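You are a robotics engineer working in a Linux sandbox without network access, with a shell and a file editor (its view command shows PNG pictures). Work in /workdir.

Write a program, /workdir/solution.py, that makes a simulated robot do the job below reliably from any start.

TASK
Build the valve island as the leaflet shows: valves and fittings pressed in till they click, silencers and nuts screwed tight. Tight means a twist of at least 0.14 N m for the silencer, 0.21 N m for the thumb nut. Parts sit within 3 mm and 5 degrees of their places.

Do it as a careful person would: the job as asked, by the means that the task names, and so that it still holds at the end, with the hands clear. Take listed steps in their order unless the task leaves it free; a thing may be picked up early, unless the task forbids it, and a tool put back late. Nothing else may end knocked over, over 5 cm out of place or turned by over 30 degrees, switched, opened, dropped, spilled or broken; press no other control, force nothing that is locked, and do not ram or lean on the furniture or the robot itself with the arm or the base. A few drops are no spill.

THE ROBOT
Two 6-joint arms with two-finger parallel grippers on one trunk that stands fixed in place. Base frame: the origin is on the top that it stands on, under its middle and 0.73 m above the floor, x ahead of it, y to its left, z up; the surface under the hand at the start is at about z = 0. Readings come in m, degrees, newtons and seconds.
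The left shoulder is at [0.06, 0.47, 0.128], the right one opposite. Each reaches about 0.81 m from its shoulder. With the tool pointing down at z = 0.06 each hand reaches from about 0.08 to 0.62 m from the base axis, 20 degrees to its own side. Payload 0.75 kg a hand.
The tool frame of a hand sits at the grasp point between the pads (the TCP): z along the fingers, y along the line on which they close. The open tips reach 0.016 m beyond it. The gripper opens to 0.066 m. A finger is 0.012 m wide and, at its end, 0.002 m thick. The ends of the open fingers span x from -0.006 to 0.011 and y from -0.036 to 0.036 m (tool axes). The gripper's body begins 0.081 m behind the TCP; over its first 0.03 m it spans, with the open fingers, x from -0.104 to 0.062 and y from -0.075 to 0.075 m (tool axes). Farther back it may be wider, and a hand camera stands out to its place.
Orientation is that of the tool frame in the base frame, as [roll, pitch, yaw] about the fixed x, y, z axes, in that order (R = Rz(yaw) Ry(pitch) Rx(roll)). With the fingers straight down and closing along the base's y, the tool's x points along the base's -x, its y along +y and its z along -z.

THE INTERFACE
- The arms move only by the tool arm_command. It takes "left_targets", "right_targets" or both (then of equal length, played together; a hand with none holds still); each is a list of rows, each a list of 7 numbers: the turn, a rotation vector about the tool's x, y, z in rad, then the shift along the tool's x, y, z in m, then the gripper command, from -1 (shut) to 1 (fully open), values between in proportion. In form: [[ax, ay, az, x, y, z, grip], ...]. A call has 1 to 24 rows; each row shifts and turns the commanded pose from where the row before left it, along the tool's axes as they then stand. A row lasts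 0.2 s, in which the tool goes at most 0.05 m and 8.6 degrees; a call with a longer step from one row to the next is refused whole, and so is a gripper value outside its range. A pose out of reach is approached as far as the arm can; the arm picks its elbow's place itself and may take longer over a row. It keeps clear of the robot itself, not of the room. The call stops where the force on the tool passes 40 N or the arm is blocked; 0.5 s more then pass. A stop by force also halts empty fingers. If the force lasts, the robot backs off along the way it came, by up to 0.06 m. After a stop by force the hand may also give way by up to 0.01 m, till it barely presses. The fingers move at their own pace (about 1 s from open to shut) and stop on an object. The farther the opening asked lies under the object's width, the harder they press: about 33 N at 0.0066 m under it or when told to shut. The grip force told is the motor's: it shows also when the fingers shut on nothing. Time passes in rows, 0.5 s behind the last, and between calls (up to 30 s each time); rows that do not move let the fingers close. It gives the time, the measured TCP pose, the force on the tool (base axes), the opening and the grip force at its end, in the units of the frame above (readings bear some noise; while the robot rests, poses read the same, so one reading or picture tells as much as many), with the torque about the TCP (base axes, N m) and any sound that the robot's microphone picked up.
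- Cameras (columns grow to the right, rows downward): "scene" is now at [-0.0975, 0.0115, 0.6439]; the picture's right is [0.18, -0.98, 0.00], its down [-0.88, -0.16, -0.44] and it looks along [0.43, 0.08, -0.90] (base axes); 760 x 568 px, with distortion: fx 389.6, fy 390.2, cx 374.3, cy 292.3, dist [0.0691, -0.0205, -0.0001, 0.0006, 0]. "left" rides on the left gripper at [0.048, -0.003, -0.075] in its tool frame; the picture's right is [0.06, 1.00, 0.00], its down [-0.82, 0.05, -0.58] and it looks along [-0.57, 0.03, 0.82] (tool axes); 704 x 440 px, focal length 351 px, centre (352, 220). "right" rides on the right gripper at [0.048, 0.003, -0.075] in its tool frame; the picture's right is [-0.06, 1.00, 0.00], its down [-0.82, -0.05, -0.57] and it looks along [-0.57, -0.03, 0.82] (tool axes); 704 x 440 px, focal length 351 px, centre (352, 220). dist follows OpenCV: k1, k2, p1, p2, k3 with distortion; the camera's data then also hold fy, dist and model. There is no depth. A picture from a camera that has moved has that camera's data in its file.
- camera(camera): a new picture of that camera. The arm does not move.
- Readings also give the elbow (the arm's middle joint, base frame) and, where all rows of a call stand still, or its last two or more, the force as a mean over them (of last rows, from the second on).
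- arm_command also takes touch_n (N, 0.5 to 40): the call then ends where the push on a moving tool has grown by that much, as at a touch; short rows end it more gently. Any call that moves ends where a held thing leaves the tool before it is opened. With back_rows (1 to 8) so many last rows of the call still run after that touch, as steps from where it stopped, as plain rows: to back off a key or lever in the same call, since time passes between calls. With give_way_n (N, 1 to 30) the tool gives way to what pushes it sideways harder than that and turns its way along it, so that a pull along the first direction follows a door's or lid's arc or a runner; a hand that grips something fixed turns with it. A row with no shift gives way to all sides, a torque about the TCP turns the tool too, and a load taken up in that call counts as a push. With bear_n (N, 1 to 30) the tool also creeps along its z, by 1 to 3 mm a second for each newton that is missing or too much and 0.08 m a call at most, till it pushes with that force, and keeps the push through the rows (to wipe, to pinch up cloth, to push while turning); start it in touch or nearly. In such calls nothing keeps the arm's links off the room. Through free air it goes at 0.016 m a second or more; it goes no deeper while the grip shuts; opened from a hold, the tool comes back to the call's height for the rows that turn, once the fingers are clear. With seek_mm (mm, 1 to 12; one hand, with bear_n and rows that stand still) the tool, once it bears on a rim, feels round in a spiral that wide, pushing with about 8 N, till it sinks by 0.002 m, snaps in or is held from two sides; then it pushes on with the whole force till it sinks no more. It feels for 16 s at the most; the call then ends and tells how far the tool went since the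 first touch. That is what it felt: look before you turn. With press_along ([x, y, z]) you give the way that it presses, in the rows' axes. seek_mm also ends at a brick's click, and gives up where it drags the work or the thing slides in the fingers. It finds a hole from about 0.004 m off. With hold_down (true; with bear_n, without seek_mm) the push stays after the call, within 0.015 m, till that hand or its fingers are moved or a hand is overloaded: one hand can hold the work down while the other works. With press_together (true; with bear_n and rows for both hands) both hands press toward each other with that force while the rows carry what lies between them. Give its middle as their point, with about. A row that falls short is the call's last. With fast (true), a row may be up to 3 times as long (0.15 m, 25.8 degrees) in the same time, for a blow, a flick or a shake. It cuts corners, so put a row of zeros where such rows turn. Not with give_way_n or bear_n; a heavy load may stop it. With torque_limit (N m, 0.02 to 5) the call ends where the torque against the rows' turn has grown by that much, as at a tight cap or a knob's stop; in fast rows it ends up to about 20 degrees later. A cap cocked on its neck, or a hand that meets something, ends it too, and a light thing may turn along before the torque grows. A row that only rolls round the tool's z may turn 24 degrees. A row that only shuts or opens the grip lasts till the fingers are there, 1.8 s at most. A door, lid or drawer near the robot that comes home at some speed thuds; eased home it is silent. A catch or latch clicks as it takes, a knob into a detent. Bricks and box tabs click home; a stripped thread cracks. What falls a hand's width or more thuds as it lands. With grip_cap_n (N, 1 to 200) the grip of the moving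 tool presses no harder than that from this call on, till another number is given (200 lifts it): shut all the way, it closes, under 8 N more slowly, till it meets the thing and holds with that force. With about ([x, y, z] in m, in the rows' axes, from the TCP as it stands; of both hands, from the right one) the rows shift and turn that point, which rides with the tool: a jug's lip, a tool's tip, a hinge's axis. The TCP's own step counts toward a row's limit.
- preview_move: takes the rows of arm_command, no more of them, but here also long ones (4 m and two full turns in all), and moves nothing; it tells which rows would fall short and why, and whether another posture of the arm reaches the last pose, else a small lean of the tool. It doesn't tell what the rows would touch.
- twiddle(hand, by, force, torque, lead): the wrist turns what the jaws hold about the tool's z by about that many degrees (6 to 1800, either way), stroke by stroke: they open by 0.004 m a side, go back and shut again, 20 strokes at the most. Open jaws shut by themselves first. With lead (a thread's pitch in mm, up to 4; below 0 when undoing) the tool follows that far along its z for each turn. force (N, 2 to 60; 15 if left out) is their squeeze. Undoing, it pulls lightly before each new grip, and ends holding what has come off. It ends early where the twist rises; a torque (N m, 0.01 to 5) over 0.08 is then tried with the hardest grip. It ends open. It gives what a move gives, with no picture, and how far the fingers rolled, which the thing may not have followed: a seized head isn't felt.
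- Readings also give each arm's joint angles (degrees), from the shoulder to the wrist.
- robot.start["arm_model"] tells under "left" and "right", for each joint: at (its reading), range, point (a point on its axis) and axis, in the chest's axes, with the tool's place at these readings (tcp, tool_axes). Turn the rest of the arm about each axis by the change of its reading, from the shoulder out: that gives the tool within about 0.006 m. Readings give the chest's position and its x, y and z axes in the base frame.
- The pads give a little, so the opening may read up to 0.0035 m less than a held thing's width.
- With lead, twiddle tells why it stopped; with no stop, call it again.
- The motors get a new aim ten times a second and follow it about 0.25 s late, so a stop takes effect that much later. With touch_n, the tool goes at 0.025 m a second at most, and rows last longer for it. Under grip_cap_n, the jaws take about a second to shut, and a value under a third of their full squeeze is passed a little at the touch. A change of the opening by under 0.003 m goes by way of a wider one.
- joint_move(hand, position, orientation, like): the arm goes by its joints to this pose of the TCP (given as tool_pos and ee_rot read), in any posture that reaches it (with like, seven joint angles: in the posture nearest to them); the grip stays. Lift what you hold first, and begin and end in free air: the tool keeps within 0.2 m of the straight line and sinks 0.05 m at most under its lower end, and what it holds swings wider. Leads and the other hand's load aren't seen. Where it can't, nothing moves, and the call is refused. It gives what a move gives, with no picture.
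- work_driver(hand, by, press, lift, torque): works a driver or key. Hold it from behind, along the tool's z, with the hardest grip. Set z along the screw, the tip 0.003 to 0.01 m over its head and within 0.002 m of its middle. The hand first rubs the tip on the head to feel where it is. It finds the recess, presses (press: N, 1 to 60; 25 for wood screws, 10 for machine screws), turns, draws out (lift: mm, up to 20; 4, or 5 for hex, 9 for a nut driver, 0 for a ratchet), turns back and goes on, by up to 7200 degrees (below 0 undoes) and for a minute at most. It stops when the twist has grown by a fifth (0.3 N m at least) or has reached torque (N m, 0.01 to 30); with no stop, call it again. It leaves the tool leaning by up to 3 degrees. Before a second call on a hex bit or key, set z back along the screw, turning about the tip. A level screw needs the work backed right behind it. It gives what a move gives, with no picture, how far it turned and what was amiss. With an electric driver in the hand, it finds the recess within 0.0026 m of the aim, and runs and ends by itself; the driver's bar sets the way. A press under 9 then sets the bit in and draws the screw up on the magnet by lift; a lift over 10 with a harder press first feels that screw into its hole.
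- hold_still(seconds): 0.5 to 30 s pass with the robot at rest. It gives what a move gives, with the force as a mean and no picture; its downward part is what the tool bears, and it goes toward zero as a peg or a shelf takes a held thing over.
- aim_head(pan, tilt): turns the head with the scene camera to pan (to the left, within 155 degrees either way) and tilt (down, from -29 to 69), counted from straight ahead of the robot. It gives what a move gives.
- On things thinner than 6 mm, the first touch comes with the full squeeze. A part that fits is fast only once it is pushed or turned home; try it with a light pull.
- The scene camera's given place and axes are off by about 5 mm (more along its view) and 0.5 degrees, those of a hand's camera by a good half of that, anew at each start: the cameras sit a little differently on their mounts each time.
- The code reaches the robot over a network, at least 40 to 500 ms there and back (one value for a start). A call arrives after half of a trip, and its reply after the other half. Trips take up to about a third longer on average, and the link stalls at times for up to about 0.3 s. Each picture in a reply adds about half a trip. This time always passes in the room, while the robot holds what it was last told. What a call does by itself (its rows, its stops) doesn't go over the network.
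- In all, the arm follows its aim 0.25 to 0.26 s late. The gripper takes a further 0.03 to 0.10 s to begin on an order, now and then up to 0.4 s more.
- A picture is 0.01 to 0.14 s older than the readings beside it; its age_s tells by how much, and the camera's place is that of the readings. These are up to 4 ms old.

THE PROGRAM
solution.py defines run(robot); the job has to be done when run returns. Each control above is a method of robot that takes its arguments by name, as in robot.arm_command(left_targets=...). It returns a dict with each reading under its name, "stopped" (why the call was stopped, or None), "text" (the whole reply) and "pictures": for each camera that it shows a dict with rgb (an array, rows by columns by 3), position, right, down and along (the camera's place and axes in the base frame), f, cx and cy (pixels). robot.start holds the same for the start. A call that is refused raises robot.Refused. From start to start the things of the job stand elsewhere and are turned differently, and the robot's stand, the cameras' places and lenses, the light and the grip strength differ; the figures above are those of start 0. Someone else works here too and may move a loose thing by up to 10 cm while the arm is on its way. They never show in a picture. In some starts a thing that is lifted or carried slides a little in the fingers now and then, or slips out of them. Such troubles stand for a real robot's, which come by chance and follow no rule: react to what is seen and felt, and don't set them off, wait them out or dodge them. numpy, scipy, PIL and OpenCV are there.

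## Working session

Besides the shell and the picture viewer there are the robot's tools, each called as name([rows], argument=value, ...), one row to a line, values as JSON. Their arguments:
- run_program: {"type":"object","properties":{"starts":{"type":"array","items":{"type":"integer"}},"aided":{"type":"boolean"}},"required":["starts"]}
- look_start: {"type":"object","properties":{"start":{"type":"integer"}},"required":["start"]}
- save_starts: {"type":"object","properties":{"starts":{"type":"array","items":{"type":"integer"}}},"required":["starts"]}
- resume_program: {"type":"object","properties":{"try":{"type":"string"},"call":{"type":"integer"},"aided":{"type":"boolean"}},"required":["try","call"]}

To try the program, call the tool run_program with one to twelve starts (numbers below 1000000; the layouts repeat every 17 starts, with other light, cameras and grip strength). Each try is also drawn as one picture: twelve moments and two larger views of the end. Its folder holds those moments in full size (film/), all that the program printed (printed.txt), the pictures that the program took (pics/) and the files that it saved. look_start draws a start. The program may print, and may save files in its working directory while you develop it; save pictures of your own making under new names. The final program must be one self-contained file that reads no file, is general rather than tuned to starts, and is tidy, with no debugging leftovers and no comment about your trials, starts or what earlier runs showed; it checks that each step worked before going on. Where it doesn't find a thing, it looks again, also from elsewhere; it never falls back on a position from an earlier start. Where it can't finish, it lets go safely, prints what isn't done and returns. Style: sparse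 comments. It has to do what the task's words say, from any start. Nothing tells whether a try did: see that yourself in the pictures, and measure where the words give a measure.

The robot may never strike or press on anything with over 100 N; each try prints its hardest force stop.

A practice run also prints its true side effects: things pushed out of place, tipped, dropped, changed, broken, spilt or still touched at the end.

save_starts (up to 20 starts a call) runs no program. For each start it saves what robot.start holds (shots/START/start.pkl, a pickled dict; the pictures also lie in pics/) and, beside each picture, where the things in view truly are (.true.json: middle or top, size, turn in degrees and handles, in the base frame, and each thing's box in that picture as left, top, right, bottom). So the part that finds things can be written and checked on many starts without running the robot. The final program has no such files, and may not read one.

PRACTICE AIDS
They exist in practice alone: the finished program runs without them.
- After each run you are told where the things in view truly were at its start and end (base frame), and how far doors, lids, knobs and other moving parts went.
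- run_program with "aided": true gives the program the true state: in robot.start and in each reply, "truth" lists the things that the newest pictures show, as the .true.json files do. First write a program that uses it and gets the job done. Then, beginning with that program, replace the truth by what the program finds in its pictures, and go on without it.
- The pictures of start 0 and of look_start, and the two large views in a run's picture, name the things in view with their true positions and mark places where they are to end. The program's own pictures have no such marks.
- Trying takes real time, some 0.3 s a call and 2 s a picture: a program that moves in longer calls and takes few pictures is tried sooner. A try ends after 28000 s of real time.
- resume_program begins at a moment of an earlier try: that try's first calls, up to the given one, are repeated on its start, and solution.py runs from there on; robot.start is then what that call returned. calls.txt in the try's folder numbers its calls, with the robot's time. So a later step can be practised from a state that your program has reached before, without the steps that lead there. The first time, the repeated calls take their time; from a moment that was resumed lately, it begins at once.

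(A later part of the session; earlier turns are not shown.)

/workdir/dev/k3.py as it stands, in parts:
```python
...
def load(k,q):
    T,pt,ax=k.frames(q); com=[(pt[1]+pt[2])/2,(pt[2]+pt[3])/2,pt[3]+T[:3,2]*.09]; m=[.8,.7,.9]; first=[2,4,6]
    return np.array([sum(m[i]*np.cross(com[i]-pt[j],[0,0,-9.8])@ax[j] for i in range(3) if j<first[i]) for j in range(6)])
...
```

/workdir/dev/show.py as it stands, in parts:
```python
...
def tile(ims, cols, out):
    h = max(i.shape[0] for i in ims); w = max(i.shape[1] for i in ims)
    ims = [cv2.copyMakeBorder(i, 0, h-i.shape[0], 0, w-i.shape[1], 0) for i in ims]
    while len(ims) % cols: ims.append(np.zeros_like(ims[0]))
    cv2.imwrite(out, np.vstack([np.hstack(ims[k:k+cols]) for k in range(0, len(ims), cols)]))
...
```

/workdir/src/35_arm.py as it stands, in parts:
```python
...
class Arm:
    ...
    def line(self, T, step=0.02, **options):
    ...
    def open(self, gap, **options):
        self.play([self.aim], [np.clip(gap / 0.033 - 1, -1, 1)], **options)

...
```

run_program(starts=[1,2,18], aided=true)

```text
start 1: the program ran to its end; ended at 70 s after 65 calls; force stops 0; side effects: none; picture: runs/008_start1/film.png
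truly, at the start (base frame, m): manifold middle [0.386, -0.006, 0.038], turned -131.0 degrees; clamp rail middle [0.3, 0.409, 0.015], turned 78.0 degrees; kick valve middle [0.095, 0.267, 0.011], turned 9.0 degrees; lift valve middle [0.298, 0.233, 0.03], turned 73.0 degrees; belt valve middle [0.475, 0.217, 0.03], turned -148.0 degrees; tube fitting middle [0.212, -0.05, 0.016], turned -45.0 degrees; tube fitting middle [0.167, 0.025, 0.016], turned 57.0 degrees; tube fitting middle [0.34, -0.359, 0.016], turned -56.0 degrees; tube fitting middle [0.384, -0.414, 0.016], turned -121.0 degrees; silencer middle [0.331, -0.214, 0.026], turned -11.0 degrees; silencer middle [0.488, -0.262, 0.026], turned -116.0 degrees; thumb nut middle [0.477, -0.2, 0.014], turned 4.0 degrees; thumb nut middle [0.232, -0.222, 0.014], turned 6.0 degrees; fittings rack middle [0.39, -0.24, 0.01], turned -90.0 degrees; leaflet middle [0.629, 0.068, 0.133], turned -89.0 degrees; valve rack middle [0.39, 0.33, 0.01], turned -90.0 degrees
truly, at the end (base frame, m): manifold middle [0.386, -0.006, 0.038], turned -131.0 degrees; clamp rail middle [0.3, 0.409, 0.015], turned 78.0 degrees; kick valve middle [0.095, 0.267, 0.011], turned 9.0 degrees; lift valve middle [0.298, 0.233, 0.03], turned 73.0 degrees; belt valve middle [0.475, 0.217, 0.03], turned -148.0 degrees; tape valve middle [0.444, 0.509, 0.03], turned 180.0 degrees; tube fitting middle [0.212, -0.05, 0.016], turned -45.0 degrees; tube fitting middle [0.167, 0.025, 0.016], turned 57.0 degrees; tube fitting middle [0.34, -0.359, 0.016], turned -56.0 degrees; tube fitting middle [0.384, -0.414, 0.016], turned -121.0 degrees; silencer middle [0.331, -0.214, 0.026], turned -11.0 degrees; silencer middle [0.488, -0.262, 0.026],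 turned -116.0 degrees; thumb nut middle [0.477, -0.2, 0.014], turned 4.0 degrees; thumb nut middle [0.232, -0.222, 0.014], turned 6.0 degrees; fittings rack middle [0.39, -0.24, 0.01], turned -90.0 degrees; valve rack middle [0.39, 0.33, 0.01], turned -90.0 degrees

start 2: the program ran to its end; ended at 84 s after 65 calls; force stops 0; side effects: none; picture: runs/008_start2/film.png
truly, at the start (base frame, m): manifold middle [0.208, -0.078, 0.038], turned -180.0 degrees; clamp rail middle [0.067, 0.19, 0.015], turned -31.0 degrees; kick valve middle [0.282, 0.135, 0.03], turned -17.0 degrees; lift valve middle [0.425, 0.302, 0.03], turned 179.0 degrees; belt valve middle [0.344, 0.072, 0.03], turned -1.0 degrees; tape valve middle [0.218, 0.336, 0.03], turned 64.0 degrees; tube fitting middle [0.276, 0.213, 0.016], turned 75.0 degrees; tube fitting middle [0.239, -0.204, 0.016], turned 157.0 degrees; tube fitting middle [0.447, -0.186, 0.016], turned -7.0 degrees; tube fitting middle [0.243, -0.248, 0.016], turned 161.0 degrees; silencer middle [0.212, 0.085, 0.026], turned 132.0 degrees; silencer middle [0.458, -0.092, 0.026], turned 173.0 degrees; thumb nut middle [0.258, -0.298, 0.014], turned 4.0 degrees; thumb nut middle [0.141, 0.067, 0.014], turned 163.0 degrees; fittings rack middle [0.34, -0.24, 0.01], turned -90.0 degrees; leaflet middle [0.619, 0.102, 0.133], turned -90.0 degrees
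truly, at the end (base frame, m): manifold middle [0.208, -0.078, 0.038], turned -180.0 degrees; clamp rail middle [0.067, 0.19, 0.015], turned -31.0 degrees; kick valve middle [0.282, 0.135, 0.03], turned -17.0 degrees; lift valve middle [0.425, 0.302, 0.03], turned 179.0 degrees; belt valve middle [0.344, 0.072, 0.03], turned -1.0 degrees; tape valve middle [0.218, 0.336, 0.03], turned 64.0 degrees; tube fitting middle [0.276, 0.213, 0.016], turned 75.0 degrees; tube fitting middle [0.239, -0.204, 0.016], turned 157.0 degrees; tube fitting middle [0.447, -0.186, 0.016], turned -7.0 degrees; tube fitting middle [0.243, -0.248, 0.016], turned 161.0 degrees; silencer middle [0.212, 0.085, 0.026], turned 132.0 degrees; silencer middle [0.458, -0.092, 0.026], turned 173.0 degrees; thumb nut middle [0.258, -0.298, 0.014], turned 4.0 degrees; thumb nut middle [0.141, 0.067, 0.014], turned 163.0 degrees; fittings rack middle [0.34, -0.24, 0.01], turned -90.0 degrees; valve rack middle [0.34, 0.33, 0.01], turned -90.0 degrees

start 18: the program ran to its end; ended at 73 s after 65 calls; force stops 0; side effects: none; picture: runs/008_start18/film.png
truly, at the start (base frame, m): manifold middle [0.386, -0.006, 0.038], turned -131.0 degrees; clamp rail middle [0.3, 0.409, 0.015], turned 78.0 degrees; kick valve middle [0.095, 0.267, 0.011], turned 9.0 degrees; lift valve middle [0.298, 0.233, 0.03], turned 73.0 degrees; belt valve middle [0.475, 0.217, 0.03], turned -148.0 degrees; tape valve middle [0.444, 0.509, 0.03], turned 180.0 degrees; tube fitting middle [0.212, -0.05, 0.016], turned -45.0 degrees; tube fitting middle [0.167, 0.025, 0.016], turned 57.0 degrees; tube fitting middle [0.34, -0.359, 0.016], turned -56.0 degrees; tube fitting middle [0.384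, -0.414, 0.016], turned -121.0 degrees; silencer middle [0.331, -0.214, 0.026], turned -11.0 degrees; silencer middle [0.488, -0.262, 0.026], turned -116.0 degrees; thumb nut middle [0.477, -0.2, 0.014], turned 4.0 degrees; thumb nut middle [0.232, -0.222, 0.014], turned 6.0 degrees; fittings rack middle [0.39, -0.24, 0.01], turned -90.0 degrees; valve rack middle [0.39, 0.33, 0.01], turned -90.0 degrees
truly, at the end (base frame, m): manifold middle [0.386, -0.006, 0.038], turned -131.0 degrees; clamp rail middle [0.3, 0.409, 0.015], turned 78.0 degrees; kick valve middle [0.095, 0.267, 0.011], turned 9.0 degrees; lift valve middle [0.298, 0.233, 0.03], turned 73.0 degrees; belt valve middle [0.475, 0.217, 0.03], turned -148.0 degrees; tape valve middle [0.444, 0.509, 0.03], turned 180.0 degrees; tube fitting middle [0.212, -0.05, 0.016], turned -45.0 degrees; tube fitting middle [0.167, 0.025, 0.016], turned 57.0 degrees; tube fitting middle [0.34, -0.359, 0.016], turned -56.0 degrees; tube fitting middle [0.384, -0.414, 0.016], turned -121.0 degrees; silencer middle [0.331, -0.214, 0.026], turned -11.0 degrees; silencer middle [0.488, -0.262, 0.026], turned -116.0 degrees; thumb nut middle [0.477, -0.2, 0.014], turned 4.0 degrees; thumb nut middle [0.232, -0.222, 0.014], turned 6.0 degrees; fittings rack middle [0.39, -0.24, 0.01], turned -90.0 degrees; valve rack middle [0.39, 0.33, 0.01], turned -90.0 degrees
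```

```bash
cd /workdir; python3 - <<'EOF'
import pickle,numpy as np,cv2
im=np.full((2*260,6*230,3),255,np.uint8)
for st,col in((1,(0,0,255)),(18,(0,160,0)),(2,(255,0,0))):
  for k,(B,seq) in enumerate(pickle.load(open(f'runs/008_start{st}/log.pkl','rb'))):
    for j in range(6):
        x=np.array([s[0] for s in seq]); y=np.array([s[1][j] for s in seq])/B[j]; y-=y[:19].mean()-x[:19].mean()
        P=np.c_[j*230+115+x*35,k*260+130-y*35].astype(np.int32)
        cv2.polylines(im,[P[:21]],False,col,1,cv2.LINE_AA)
        for p in P[21:]: cv2.circle(im,tuple(p),2,col,-1)
        cv2.line(im,(j*230+10,k*260+235),(j*230+220,k*260+25),(180,180,180))
cv2.imwrite('v/a.png',im)
EOF
```

```text
(no output)
```

View /workdir/v/a.png

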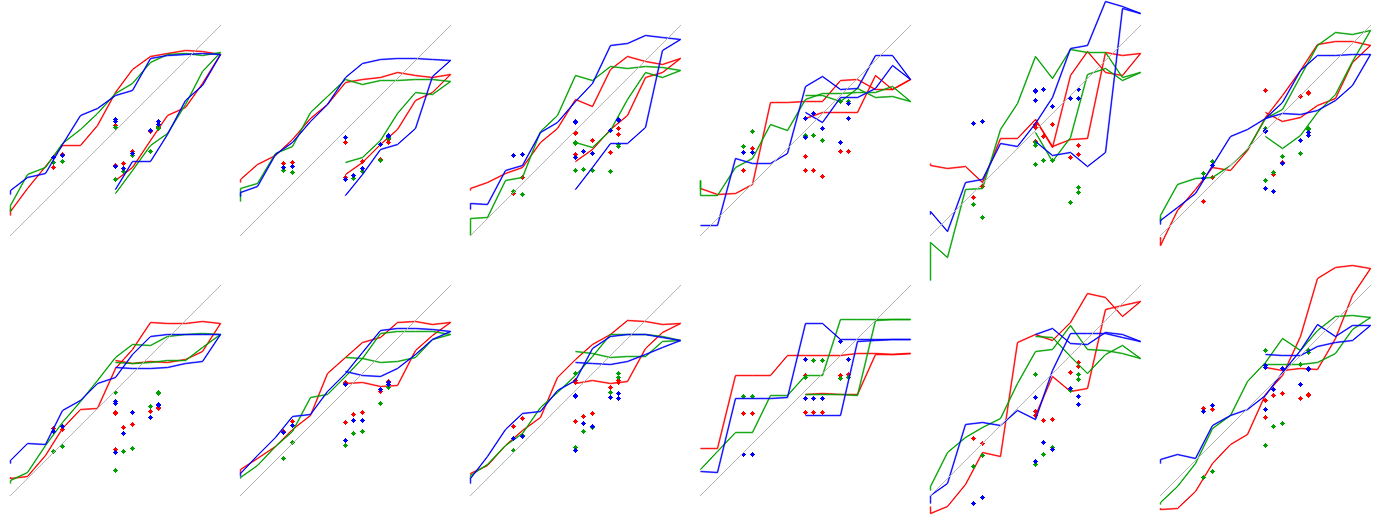

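```bash
cd /workdir; python3 - <<'EOF'
import pickle,cv2,numpy as np,sys
sys.path.insert(0,'dev'); from show import tile
L=pickle.load(open('/workdir/runs/007_start1/log.pkl','rb'))
g=lambda im:np.clip((im[::-1,::-1,::-1]/255.)**0.8*255,0,255).astype(np.uint8)
z=lambda i,b,s:cv2.resize(g(L[i]['pic']['rgb'][b[1]:b[3],b[0]:b[2]]),None,fx=s,fy=s,interpolation=cv2.INTER_CUBIC)
tile([z(0,(280,50,420,220),2.5),z(2,(280,50,420,220),2.5),z(3,(280,50,420,220),2.5),z(12,(250,40,450,240),2.1)],4,'v/a.png')
tile([z(7,(130,60,570,180),2.5),z(4,(130,70,570,230),2.5)],1,'v/b.png')
EOF
```

```text
(no output)
```

View /workdir/v/a.png

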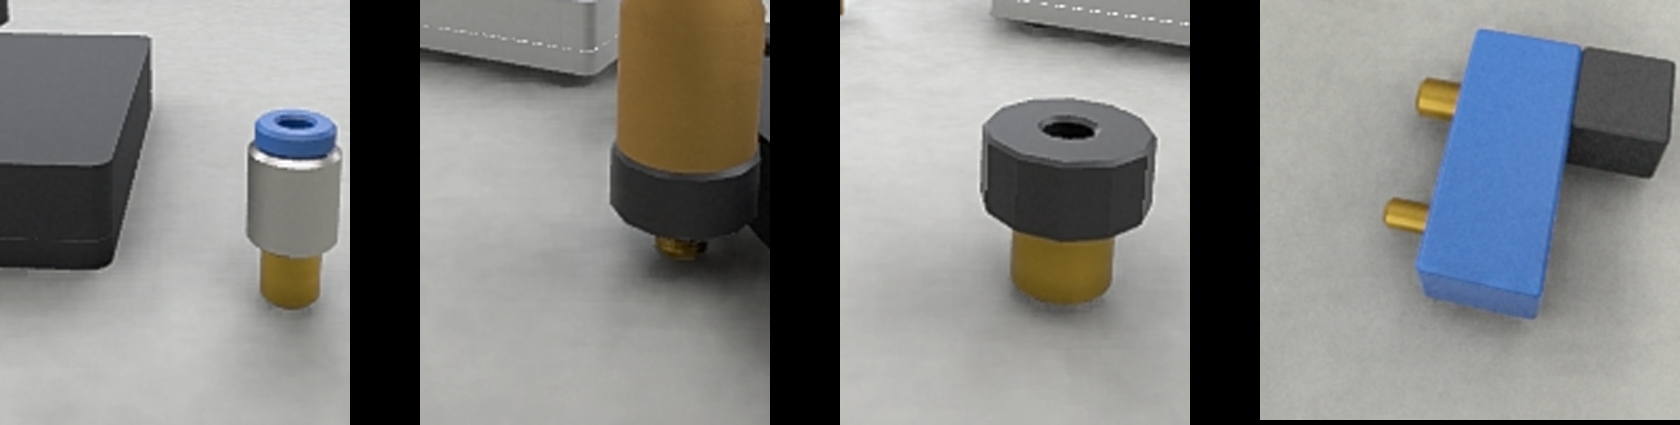

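View /workdir/v/b.png

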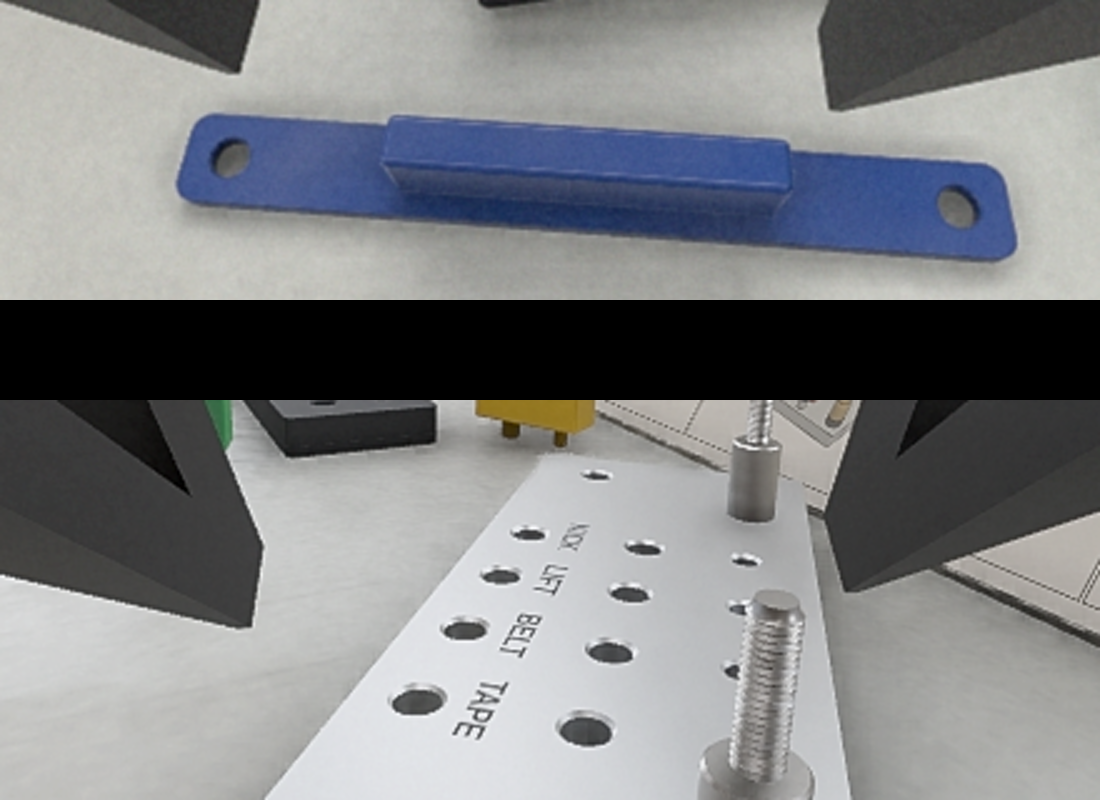

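```bash
cd /workdir; ls -la . src dev runs; wc -l src/* dev/*; cat src/10_vision.py
```

```text
.:
total 56
drwxr-xr-x  9 agent agent  4096 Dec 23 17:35 .
drwxr-xr-x 22 root  root   4096 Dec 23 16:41 ..
drwxr-xr-x  2 agent agent  4096 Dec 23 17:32 dev
drwxr-xr-x  2 agent agent  4096 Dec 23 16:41 pics
drwxr-xr-x 13 agent agent  4096 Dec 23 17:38 runs
drwxr-xr-x 19 agent agent  4096 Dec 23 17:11 shots
-rw-r--r--  1 agent agent 18905 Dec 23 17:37 solution.py
drwxr-xr-x  2 agent agent  4096 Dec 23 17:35 src
drwxr-xr-x  3 agent agent  4096 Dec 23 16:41 start0
drwxr-xr-x  2 agent agent  4096 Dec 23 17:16 v

dev:
total 572
drwxr-xr-x 2 agent agent   4096 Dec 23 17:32 .
drwxr-xr-x 9 agent agent   4096 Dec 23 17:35 ..
-rw-r--r-- 1 agent agent   2402 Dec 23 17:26 armk.py
-rw-r--r-- 1 agent agent   2131 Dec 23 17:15 base.py
-rw-r--r-- 1 agent agent   2357 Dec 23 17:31 f1.py
-rw-r--r-- 1 agent agent   1021 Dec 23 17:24 k1.py
-rw-r--r-- 1 agent agent    545 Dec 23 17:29 k2.py
-rw-r--r-- 1 agent agent   2032 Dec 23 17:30 k3.py
-rw-r--r-- 1 agent agent    765 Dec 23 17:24 kin.py
-rw-r--r-- 1 agent agent    218 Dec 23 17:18 m1.py
-rw-r--r-- 1 agent agent   1268 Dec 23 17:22 m2.py
-rw-r--r-- 1 agent agent   1061 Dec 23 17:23 m3.py
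-rw-r--r-- 1 agent agent   1293 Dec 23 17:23 m4.py
-rw-r--r-- 1 agent agent   1583 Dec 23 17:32 models.py
-rw-r--r-- 1 agent agent    937 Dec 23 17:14 mont.py
-rw-r--r-- 1 agent agent    977 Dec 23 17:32 p1.py
-rw-r--r-- 1 agent agent   1109 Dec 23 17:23 shapefit.py
-rw-r--r-- 1 agent agent   1342 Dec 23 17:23 show.py
-rw-r--r-- 1 agent agent 496560 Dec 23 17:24 sweep.pkl
-rw-r--r-- 1 agent agent  10716 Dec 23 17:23 vision.py

runs:
total 52
drwxr-xr-x 13 agent agent 4096 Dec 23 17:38 .
drwxr-xr-x  9 agent agent 4096 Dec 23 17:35 ..
drwxr-xr-x  3 agent agent 4096 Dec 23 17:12 002_start11
drwxr-xr-x  4 agent agent 4096 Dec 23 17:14 003_start11
drwxr-xr-x  4 agent agent 4096 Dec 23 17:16 004_start11
drwxr-xr-x  4 agent agent 4096 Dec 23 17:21 005_start26
drwxr-xr-x  4 agent agent 4096 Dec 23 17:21 005_start43
drwxr-xr-x  4 agent agent 4096 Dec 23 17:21 005_start9
drwxr-xr-x  4 agent agent 4096 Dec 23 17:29 006_start26
drwxr-xr-x  4 agent agent 4096 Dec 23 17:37 007_start1
drwxr-xr-x  4 agent agent 4096 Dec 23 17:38 008_start1
drwxr-xr-x  4 agent agent 4096 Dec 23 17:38 008_start18
drwxr-xr-x  4 agent agent 4096 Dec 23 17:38 008_start2

src:
total 32
drwxr-xr-x 2 agent agent  4096 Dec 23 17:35 .
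drwxr-xr-x 9 agent agent  4096 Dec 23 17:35 ..
-rw-r--r-- 1 agent agent 10716 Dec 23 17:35 10_vision.py
-rw-r--r-- 1 agent agent  2768 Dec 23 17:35 30_chain.py
-rw-r--r-- 1 agent agent  4890 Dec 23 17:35 35_arm.py
   243 src/10_vision.py
    63 src/30_chain.py
   113 src/35_arm.py
    55 dev/armk.py
    45 dev/base.py
    43 dev/f1.py
    18 dev/k1.py
    11 dev/k2.py
    31 dev/k3.py
    16 dev/kin.py
     4 dev/m1.py
    21 dev/m2.py
    22 dev/m3.py
    30 dev/m4.py
    23 dev/models.py
    19 dev/mont.py
    15 dev/p1.py
    27 dev/shapefit.py
    23 dev/show.py
  4147 dev/sweep.pkl
   243 dev/vision.py
  5212 total
import cv2
import numpy as np
from scipy.spatial import ConvexHull
from scipy.spatial.transform import Rotation as Rot

MM = 0.001


def rigid(R=None, p=(0, 0, 0)):
    T = np.eye(4)
    if R is not None:
        T[:3, :3] = R
    T[:3, 3] = p
    return T


def turn(axis, degrees):
    return Rot.from_euler(axis, degrees, degrees=True).as_matrix()


def inv(T):
    return rigid(T[:3, :3].T, -T[:3, :3].T @ T[:3, 3])


def apply(T, pts):
    return np.asarray(pts, float) @ T[:3, :3].T + T[:3, 3]


def rotvec(R):
    return Rot.from_matrix(R).as_rotvec()


def twist(x):
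    return rigid(Rot.from_rotvec(x[:3]).as_matrix(), x[3:])


def untwist(T):
    return np.r_[rotvec(T[:3, :3]), T[:3, 3]]


def unit(v):
    return v / np.maximum(np.linalg.norm(v, axis=-1, keepdims=True), 1e-12)


class View:
    def __init__(self, pic):
        self.rgb = np.ascontiguousarray(pic['rgb'])
        self.h, self.w = self.rgb.shape[:2]
        self.f = np.array([pic['f'], pic.get('fy', pic['f'])])
        self.c = np.array([pic['cx'], pic['cy']]) - 0.5
        if pic.get('dist') is not None:
            K = np.array([[self.f[0], 0, self.c[0]], [0, self.f[1], self.c[1]], [0, 0, 1]])
            self.rgb = cv2.undistort(self.rgb, K, np.array(pic['dist'], float))
        axes = np.column_stack([pic['right'], pic['down'], pic['along']])
        self.read = rigid(Rot.from_matrix(axes).as_matrix(), pic['position'])
        self.img = cv2.GaussianBlur(self.rgb.astype(np.float32), (0, 0), 0.7)

    def project(self, pts):
        return pts[..., :2] / np.maximum(pts[..., 2:], 1e-3) * self.f + self.c

    def ray(self, uv):
        xy = (np.asarray(uv, float) - self.c) / self.f
        return np.concatenate([xy, np.ones_like(xy[..., :1])], -1)

    def sample(self, uv, img=None):
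        uv = uv.astype(np.float32)
        return cv2.remap(self.img if img is None else img, uv[..., 0], uv[..., 1], cv2.INTER_LINEAR, borderMode=cv2.BORDER_REPLICATE)


def block(x0, x1, y0, y1, z0, z1):
    return np.array([(x, y, z) for x in (x0, x1) for y in (y0, y1) for z in (z0, z1)]) * MM


def lathe(profile, x=0, y=0, sides=36):
    a = np.arange(sides) * 2 * np.pi / sides
    return np.vstack([np.c_[x + r * np.cos(a), y + r * np.sin(a), np.full(sides, z)] for r, z in profile]) * MM


class Shape:
    """Convex solids (colour, vertices) and holes (x, y, z, radius) that open upward."""

    def __init__(self, solids, holes=(), step=1.2 * MM):
        self.colours = [c for c, _ in solids] + ['hole']
        self.corners = [v for _, v in solids]
        self.points = np.vstack(self.corners)
        self.planes = []
        rows = []
        for k, verts in enumerate(self.corners):
            hull = ConvexHull(verts)
            self.planes.append(np.unique(hull.equations.round(7), axis=0))
            for i, tri in enumerate(hull.simplices):
                for m, j in enumerate(hull.neighbors[i]):
                    n1, n2 = hull.equations[i, :3], hull.equations[j, :3]
                    if j < i or n1 @ n2 > 0.9999:
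                        continue
                    a, b = verts[np.delete(tri, m)]
                    length = np.linalg.norm(b - a)
                    n = max(1, round(length / step))
                    for s in (np.arange(n) + 0.5) / n:
                        rows.append(np.r_[a + s * (b - a), (b - a) / length, n1, n2, k, min(1, length / step)])
        for x, y, z, r in holes:
            for a in np.arange(20) * np.pi / 10:
                p = np.array([x + r * np.cos(a), y + r * np.sin(a), z]) * MM
                rows.append(np.r_[p, -np.sin(a), np.cos(a), 0, 0, 0, 1, -np.cos(a), -np.sin(a), 0, len(solids), 1])
        rows = np.array(rows)
        self.p, self.t, self.n1, self.n2 = (rows[:, i:i + 3] for i in (0, 3, 6, 9))
        self.solid, self.weight = rows[:, 12].astype(int), rows[:, 13]
        self.crease = (self.n1 * self.n2).sum(1) < 0.6

    def hides(self, eye, pts, margin=-0.15 * MM):
        hidden = np.zeros(len(pts), bool)
        for planes in self.planes:
            a = planes[:, :3] @ eye + planes[:, 3] - margin
            b = pts @ planes[:, :3].T + planes[:, 3] - margin
            s = a / np.where(np.abs(a - b) < 1e-12, 1e-12, a - b)
            enter = np.where((a > 0) & (b <= 0), s, 0).max(1)
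            leave = np.where((a <= 0) & (b > 0), s, 1).min(1)
            hidden |= (enter < leave) & ~((a > 0) & (b > 0)).any(1)
        return hidden

    def edges(self, T):
        eye = inv(T)[:3, 3]
        ray = unit(eye - self.p)
        f1, f2 = (ray * self.n1).sum(1) > 0, (ray * self.n2).sum(1) > 0
        hole = self.solid == len(self.corners)
        idx = np.flatnonzero(np.where(hole, f1, (f1 != f2) | (f1 & self.crease)))
        idx = idx[~self.hides(eye, self.p[idx])]
        return idx, (f1 != f2)[idx] | hole[idx]

    def draw(self, view, T, canvas, values=None, origin=(0, 0)):
        clouds = [apply(T, v) for v in self.corners]
        for k in np.argsort([-np.linalg.norm(c.mean(0)) for c in clouds]):
            if clouds[k][:, 2].min() > 0.005:
                uv = np.clip(view.project(clouds[k]) - origin, -4000, 4000)
                poly = cv2.convexHull(np.round(uv * 8).astype(np.int32))
                cv2.fillConvexPoly(canvas, poly, 1 if values is None else int(values[k]), shift=3)
        return canvas


def outline(view, shape, T, blocked=None):
    idx, rim = shape.edges(T)
    cam = apply(T, shape.p[idx])
    uv = view.project(cam)
    along = view.project(apply(T, shape.p[idx] + 1e-4 * shape.t[idx])) - uv
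    size = np.linalg.norm(along, axis=1) / 1e-4 * cam[:, 2] / view.f[0]
    normal = unit(along[:, ::-1] * [1, -1])
    hole = shape.solid[idx] == len(shape.corners)
    outward = np.where(hole[:, None], -shape.n2[idx], shape.n1[idx] + shape.n2[idx])
    side = view.project(apply(T, shape.p[idx] + 1e-4 * outward)) - uv
    normal *= np.where((side * normal).sum(1) < 0, -1, 1)[:, None]
    ok = (cam[:, 2] > 0.02) & (uv > 3).all(1) & (uv < [view.w - 4, view.h - 4]).all(1)
    if blocked is not None:
        ij = np.clip(np.round(uv).astype(int), 0, [view.w - 1, view.h - 1])
        ok &= blocked[ij[:, 1], ij[:, 0]] == 0
    weight = shape.weight[idx] * np.minimum(size, 1) * np.where(rim, 1, 0.5)
    return idx[ok], uv[ok], normal[ok], weight[ok], rim[ok]


def candidates(view, shape, idx, uv, normal, rim, reach, blocked):
    s = np.arange(-reach - 3, reach + 3.01, 0.5)
    pts = uv[:, None] + s[None, :, None] * normal[:, None]
    tangent = normal[:, None, ::-1] * [1, -1]
    prof = sum(view.sample(pts + k * tangent) for k in (-1, 0, 1)) / 3
    diff = prof[:, 2:] - prof[:, :-2]
    g = np.linalg.norm(diff, axis=2) / np.sqrt(3)
    hole = shape.solid[idx] == len(shape.corners)
    g[hole] = np.maximum(diff[hole].mean(2), 0)
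    mid, lo, hi = g[:, 1:-1], g[:, :-2], g[:, 2:]
    peak = (mid > lo) & (mid >= hi)
    offset = s[2:-2] + 0.25 * (lo - hi) / np.minimum(lo - 2 * mid + hi, -1e-6) * peak
    strength = peak * mid ** 2 / (mid ** 2 + 7.0 ** 2)
    if blocked is not None:
        strength *= view.sample(pts[:, 2:-2], blocked) == 0
    return offset, strength


def fit(view, shape, T, prior=None, blocked=None, reach=(8, 4, 2), centre=None):
    """Refines T (shape in camera). prior: (pose, 6x6 information in the shape's axes)."""
    T0, info = prior if prior else (T, np.diag([1.] * 3 + [100.] * 3))
    H = info
    for r in reach:
        idx, uv, normal, weight, rim = outline(view, shape, T, blocked)
        if len(idx) < 12:
            return T, 0.0, info
        offset, strength = candidates(view, shape, idx, uv, normal, rim, r, blocked)
        p = shape.p[idx]
        for sigma in np.geomspace(r / 2, max(r / 5, 0.5), 4):
            cam = apply(T, p)
            now = ((view.project(cam) - uv) * normal).sum(1)
            like = strength * np.exp(-0.5 * ((offset - now[:, None]) / sigma) ** 2)
            total = like.sum(1)
            error = (like * offset).sum(1) / np.maximum(total, 1e-9) - now
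            w = weight * total / (total + 0.15) / (sigma + 1) ** 2
            nf = normal * view.f / cam[:, 2:]
            d = np.c_[nf, -(nf * cam[:, :2]).sum(1) / cam[:, 2]] @ T[:3, :3]
            J = np.c_[np.cross(p, d), d]
            H = J.T @ (J * w[:, None]) + info
            T = T @ twist(np.linalg.solve(H, J.T @ (w * error) - info @ untwist(inv(T0) @ T)))
    near = strength * np.exp(-0.5 * ((offset - now[:, None]) / 0.9) ** 2)
    return T, float(near.max(1) @ weight / weight.sum()), H


def shifted(view, T, uv_from, uv_to, spin=0.0, scale=1.0):
    a, b = unit(view.ray(uv_from)), unit(view.ray(uv_to))
    R = Rot.from_rotvec(np.cross(a, b)).as_matrix() @ Rot.from_rotvec(a * np.radians(spin)).as_matrix()
    T = rigid(R) @ T
    T[:3, 3] += b * np.linalg.norm(T[:3, 3]) * (scale - 1)
    return T


def search(view, shape, T, radius, blocked=None, spins=(0,), scales=(1,), keep=3):
    """Slides the shape's outline over the picture; gives the poses where it meets most edges."""
    gx, gy = (cv2.Sobel(view.img, cv2.CV_32F, *d) / 8 for d in ((1, 0), (0, 1)))
    maps = []
    for a in np.arange(8) * np.pi / 8:
        g2 = ((gx * np.float32(np.cos(a)) + gy * np.float32(np.sin(a))) ** 2).mean(2)
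        across = ((gy * np.float32(np.cos(a)) - gx * np.float32(np.sin(a))) ** 2).mean(2)
        m = g2 / (g2 + 4 * across + 36)
        if blocked is not None:
            m[blocked > 0] = 0.2
        m = cv2.resize(cv2.GaussianBlur(m, (0, 0), 1.5), None, fx=0.5, fy=0.5, interpolation=cv2.INTER_AREA)
        maps.append(m)
    n = int(radius / 2)
    maps = np.pad(np.array(maps), ((0, 0), (n + 1, n + 1), (n + 1, n + 1)), constant_values=0.12)
    found = []
    idx, uv, *_ = outline(view, shape, T)
    if len(idx) < 12:
        return []
    mid = uv.mean(0)
    for spin in spins:
        for scale in scales:
            T1 = shifted(view, T, mid, mid, spin, scale)
            idx, uv, normal, weight, rim = outline(view, shape, T1)
            pick = slice(None, None, max(1, len(idx) // 400))
            bins = np.round(np.arctan2(normal[:, 1], normal[:, 0]) * 8 / np.pi).astype(int) % 8
            score = np.zeros((2 * n + 1, 2 * n + 1), np.float32)
            for (u, v), b, w in zip(np.round(uv[pick] / 2 - 0.25).astype(int) + 1, bins[pick], weight[pick]):
                score += w * maps[b, v:v + 2 * n + 1, u:u + 2 * n + 1]
            score /= max(weight[pick].sum(), 1e-6)
            for v, u in np.argwhere((score == cv2.dilate(score, np.ones((7, 7)))) & (score > 0.8 * score.max())):
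                found.append((score[v, u], mid + 2.0 * np.array([u - n, v - n]), spin, scale))
    found.sort(key=lambda f: -f[0])
    return [shifted(view, T, mid, *f[1:]) for f in found[:keep]]
```

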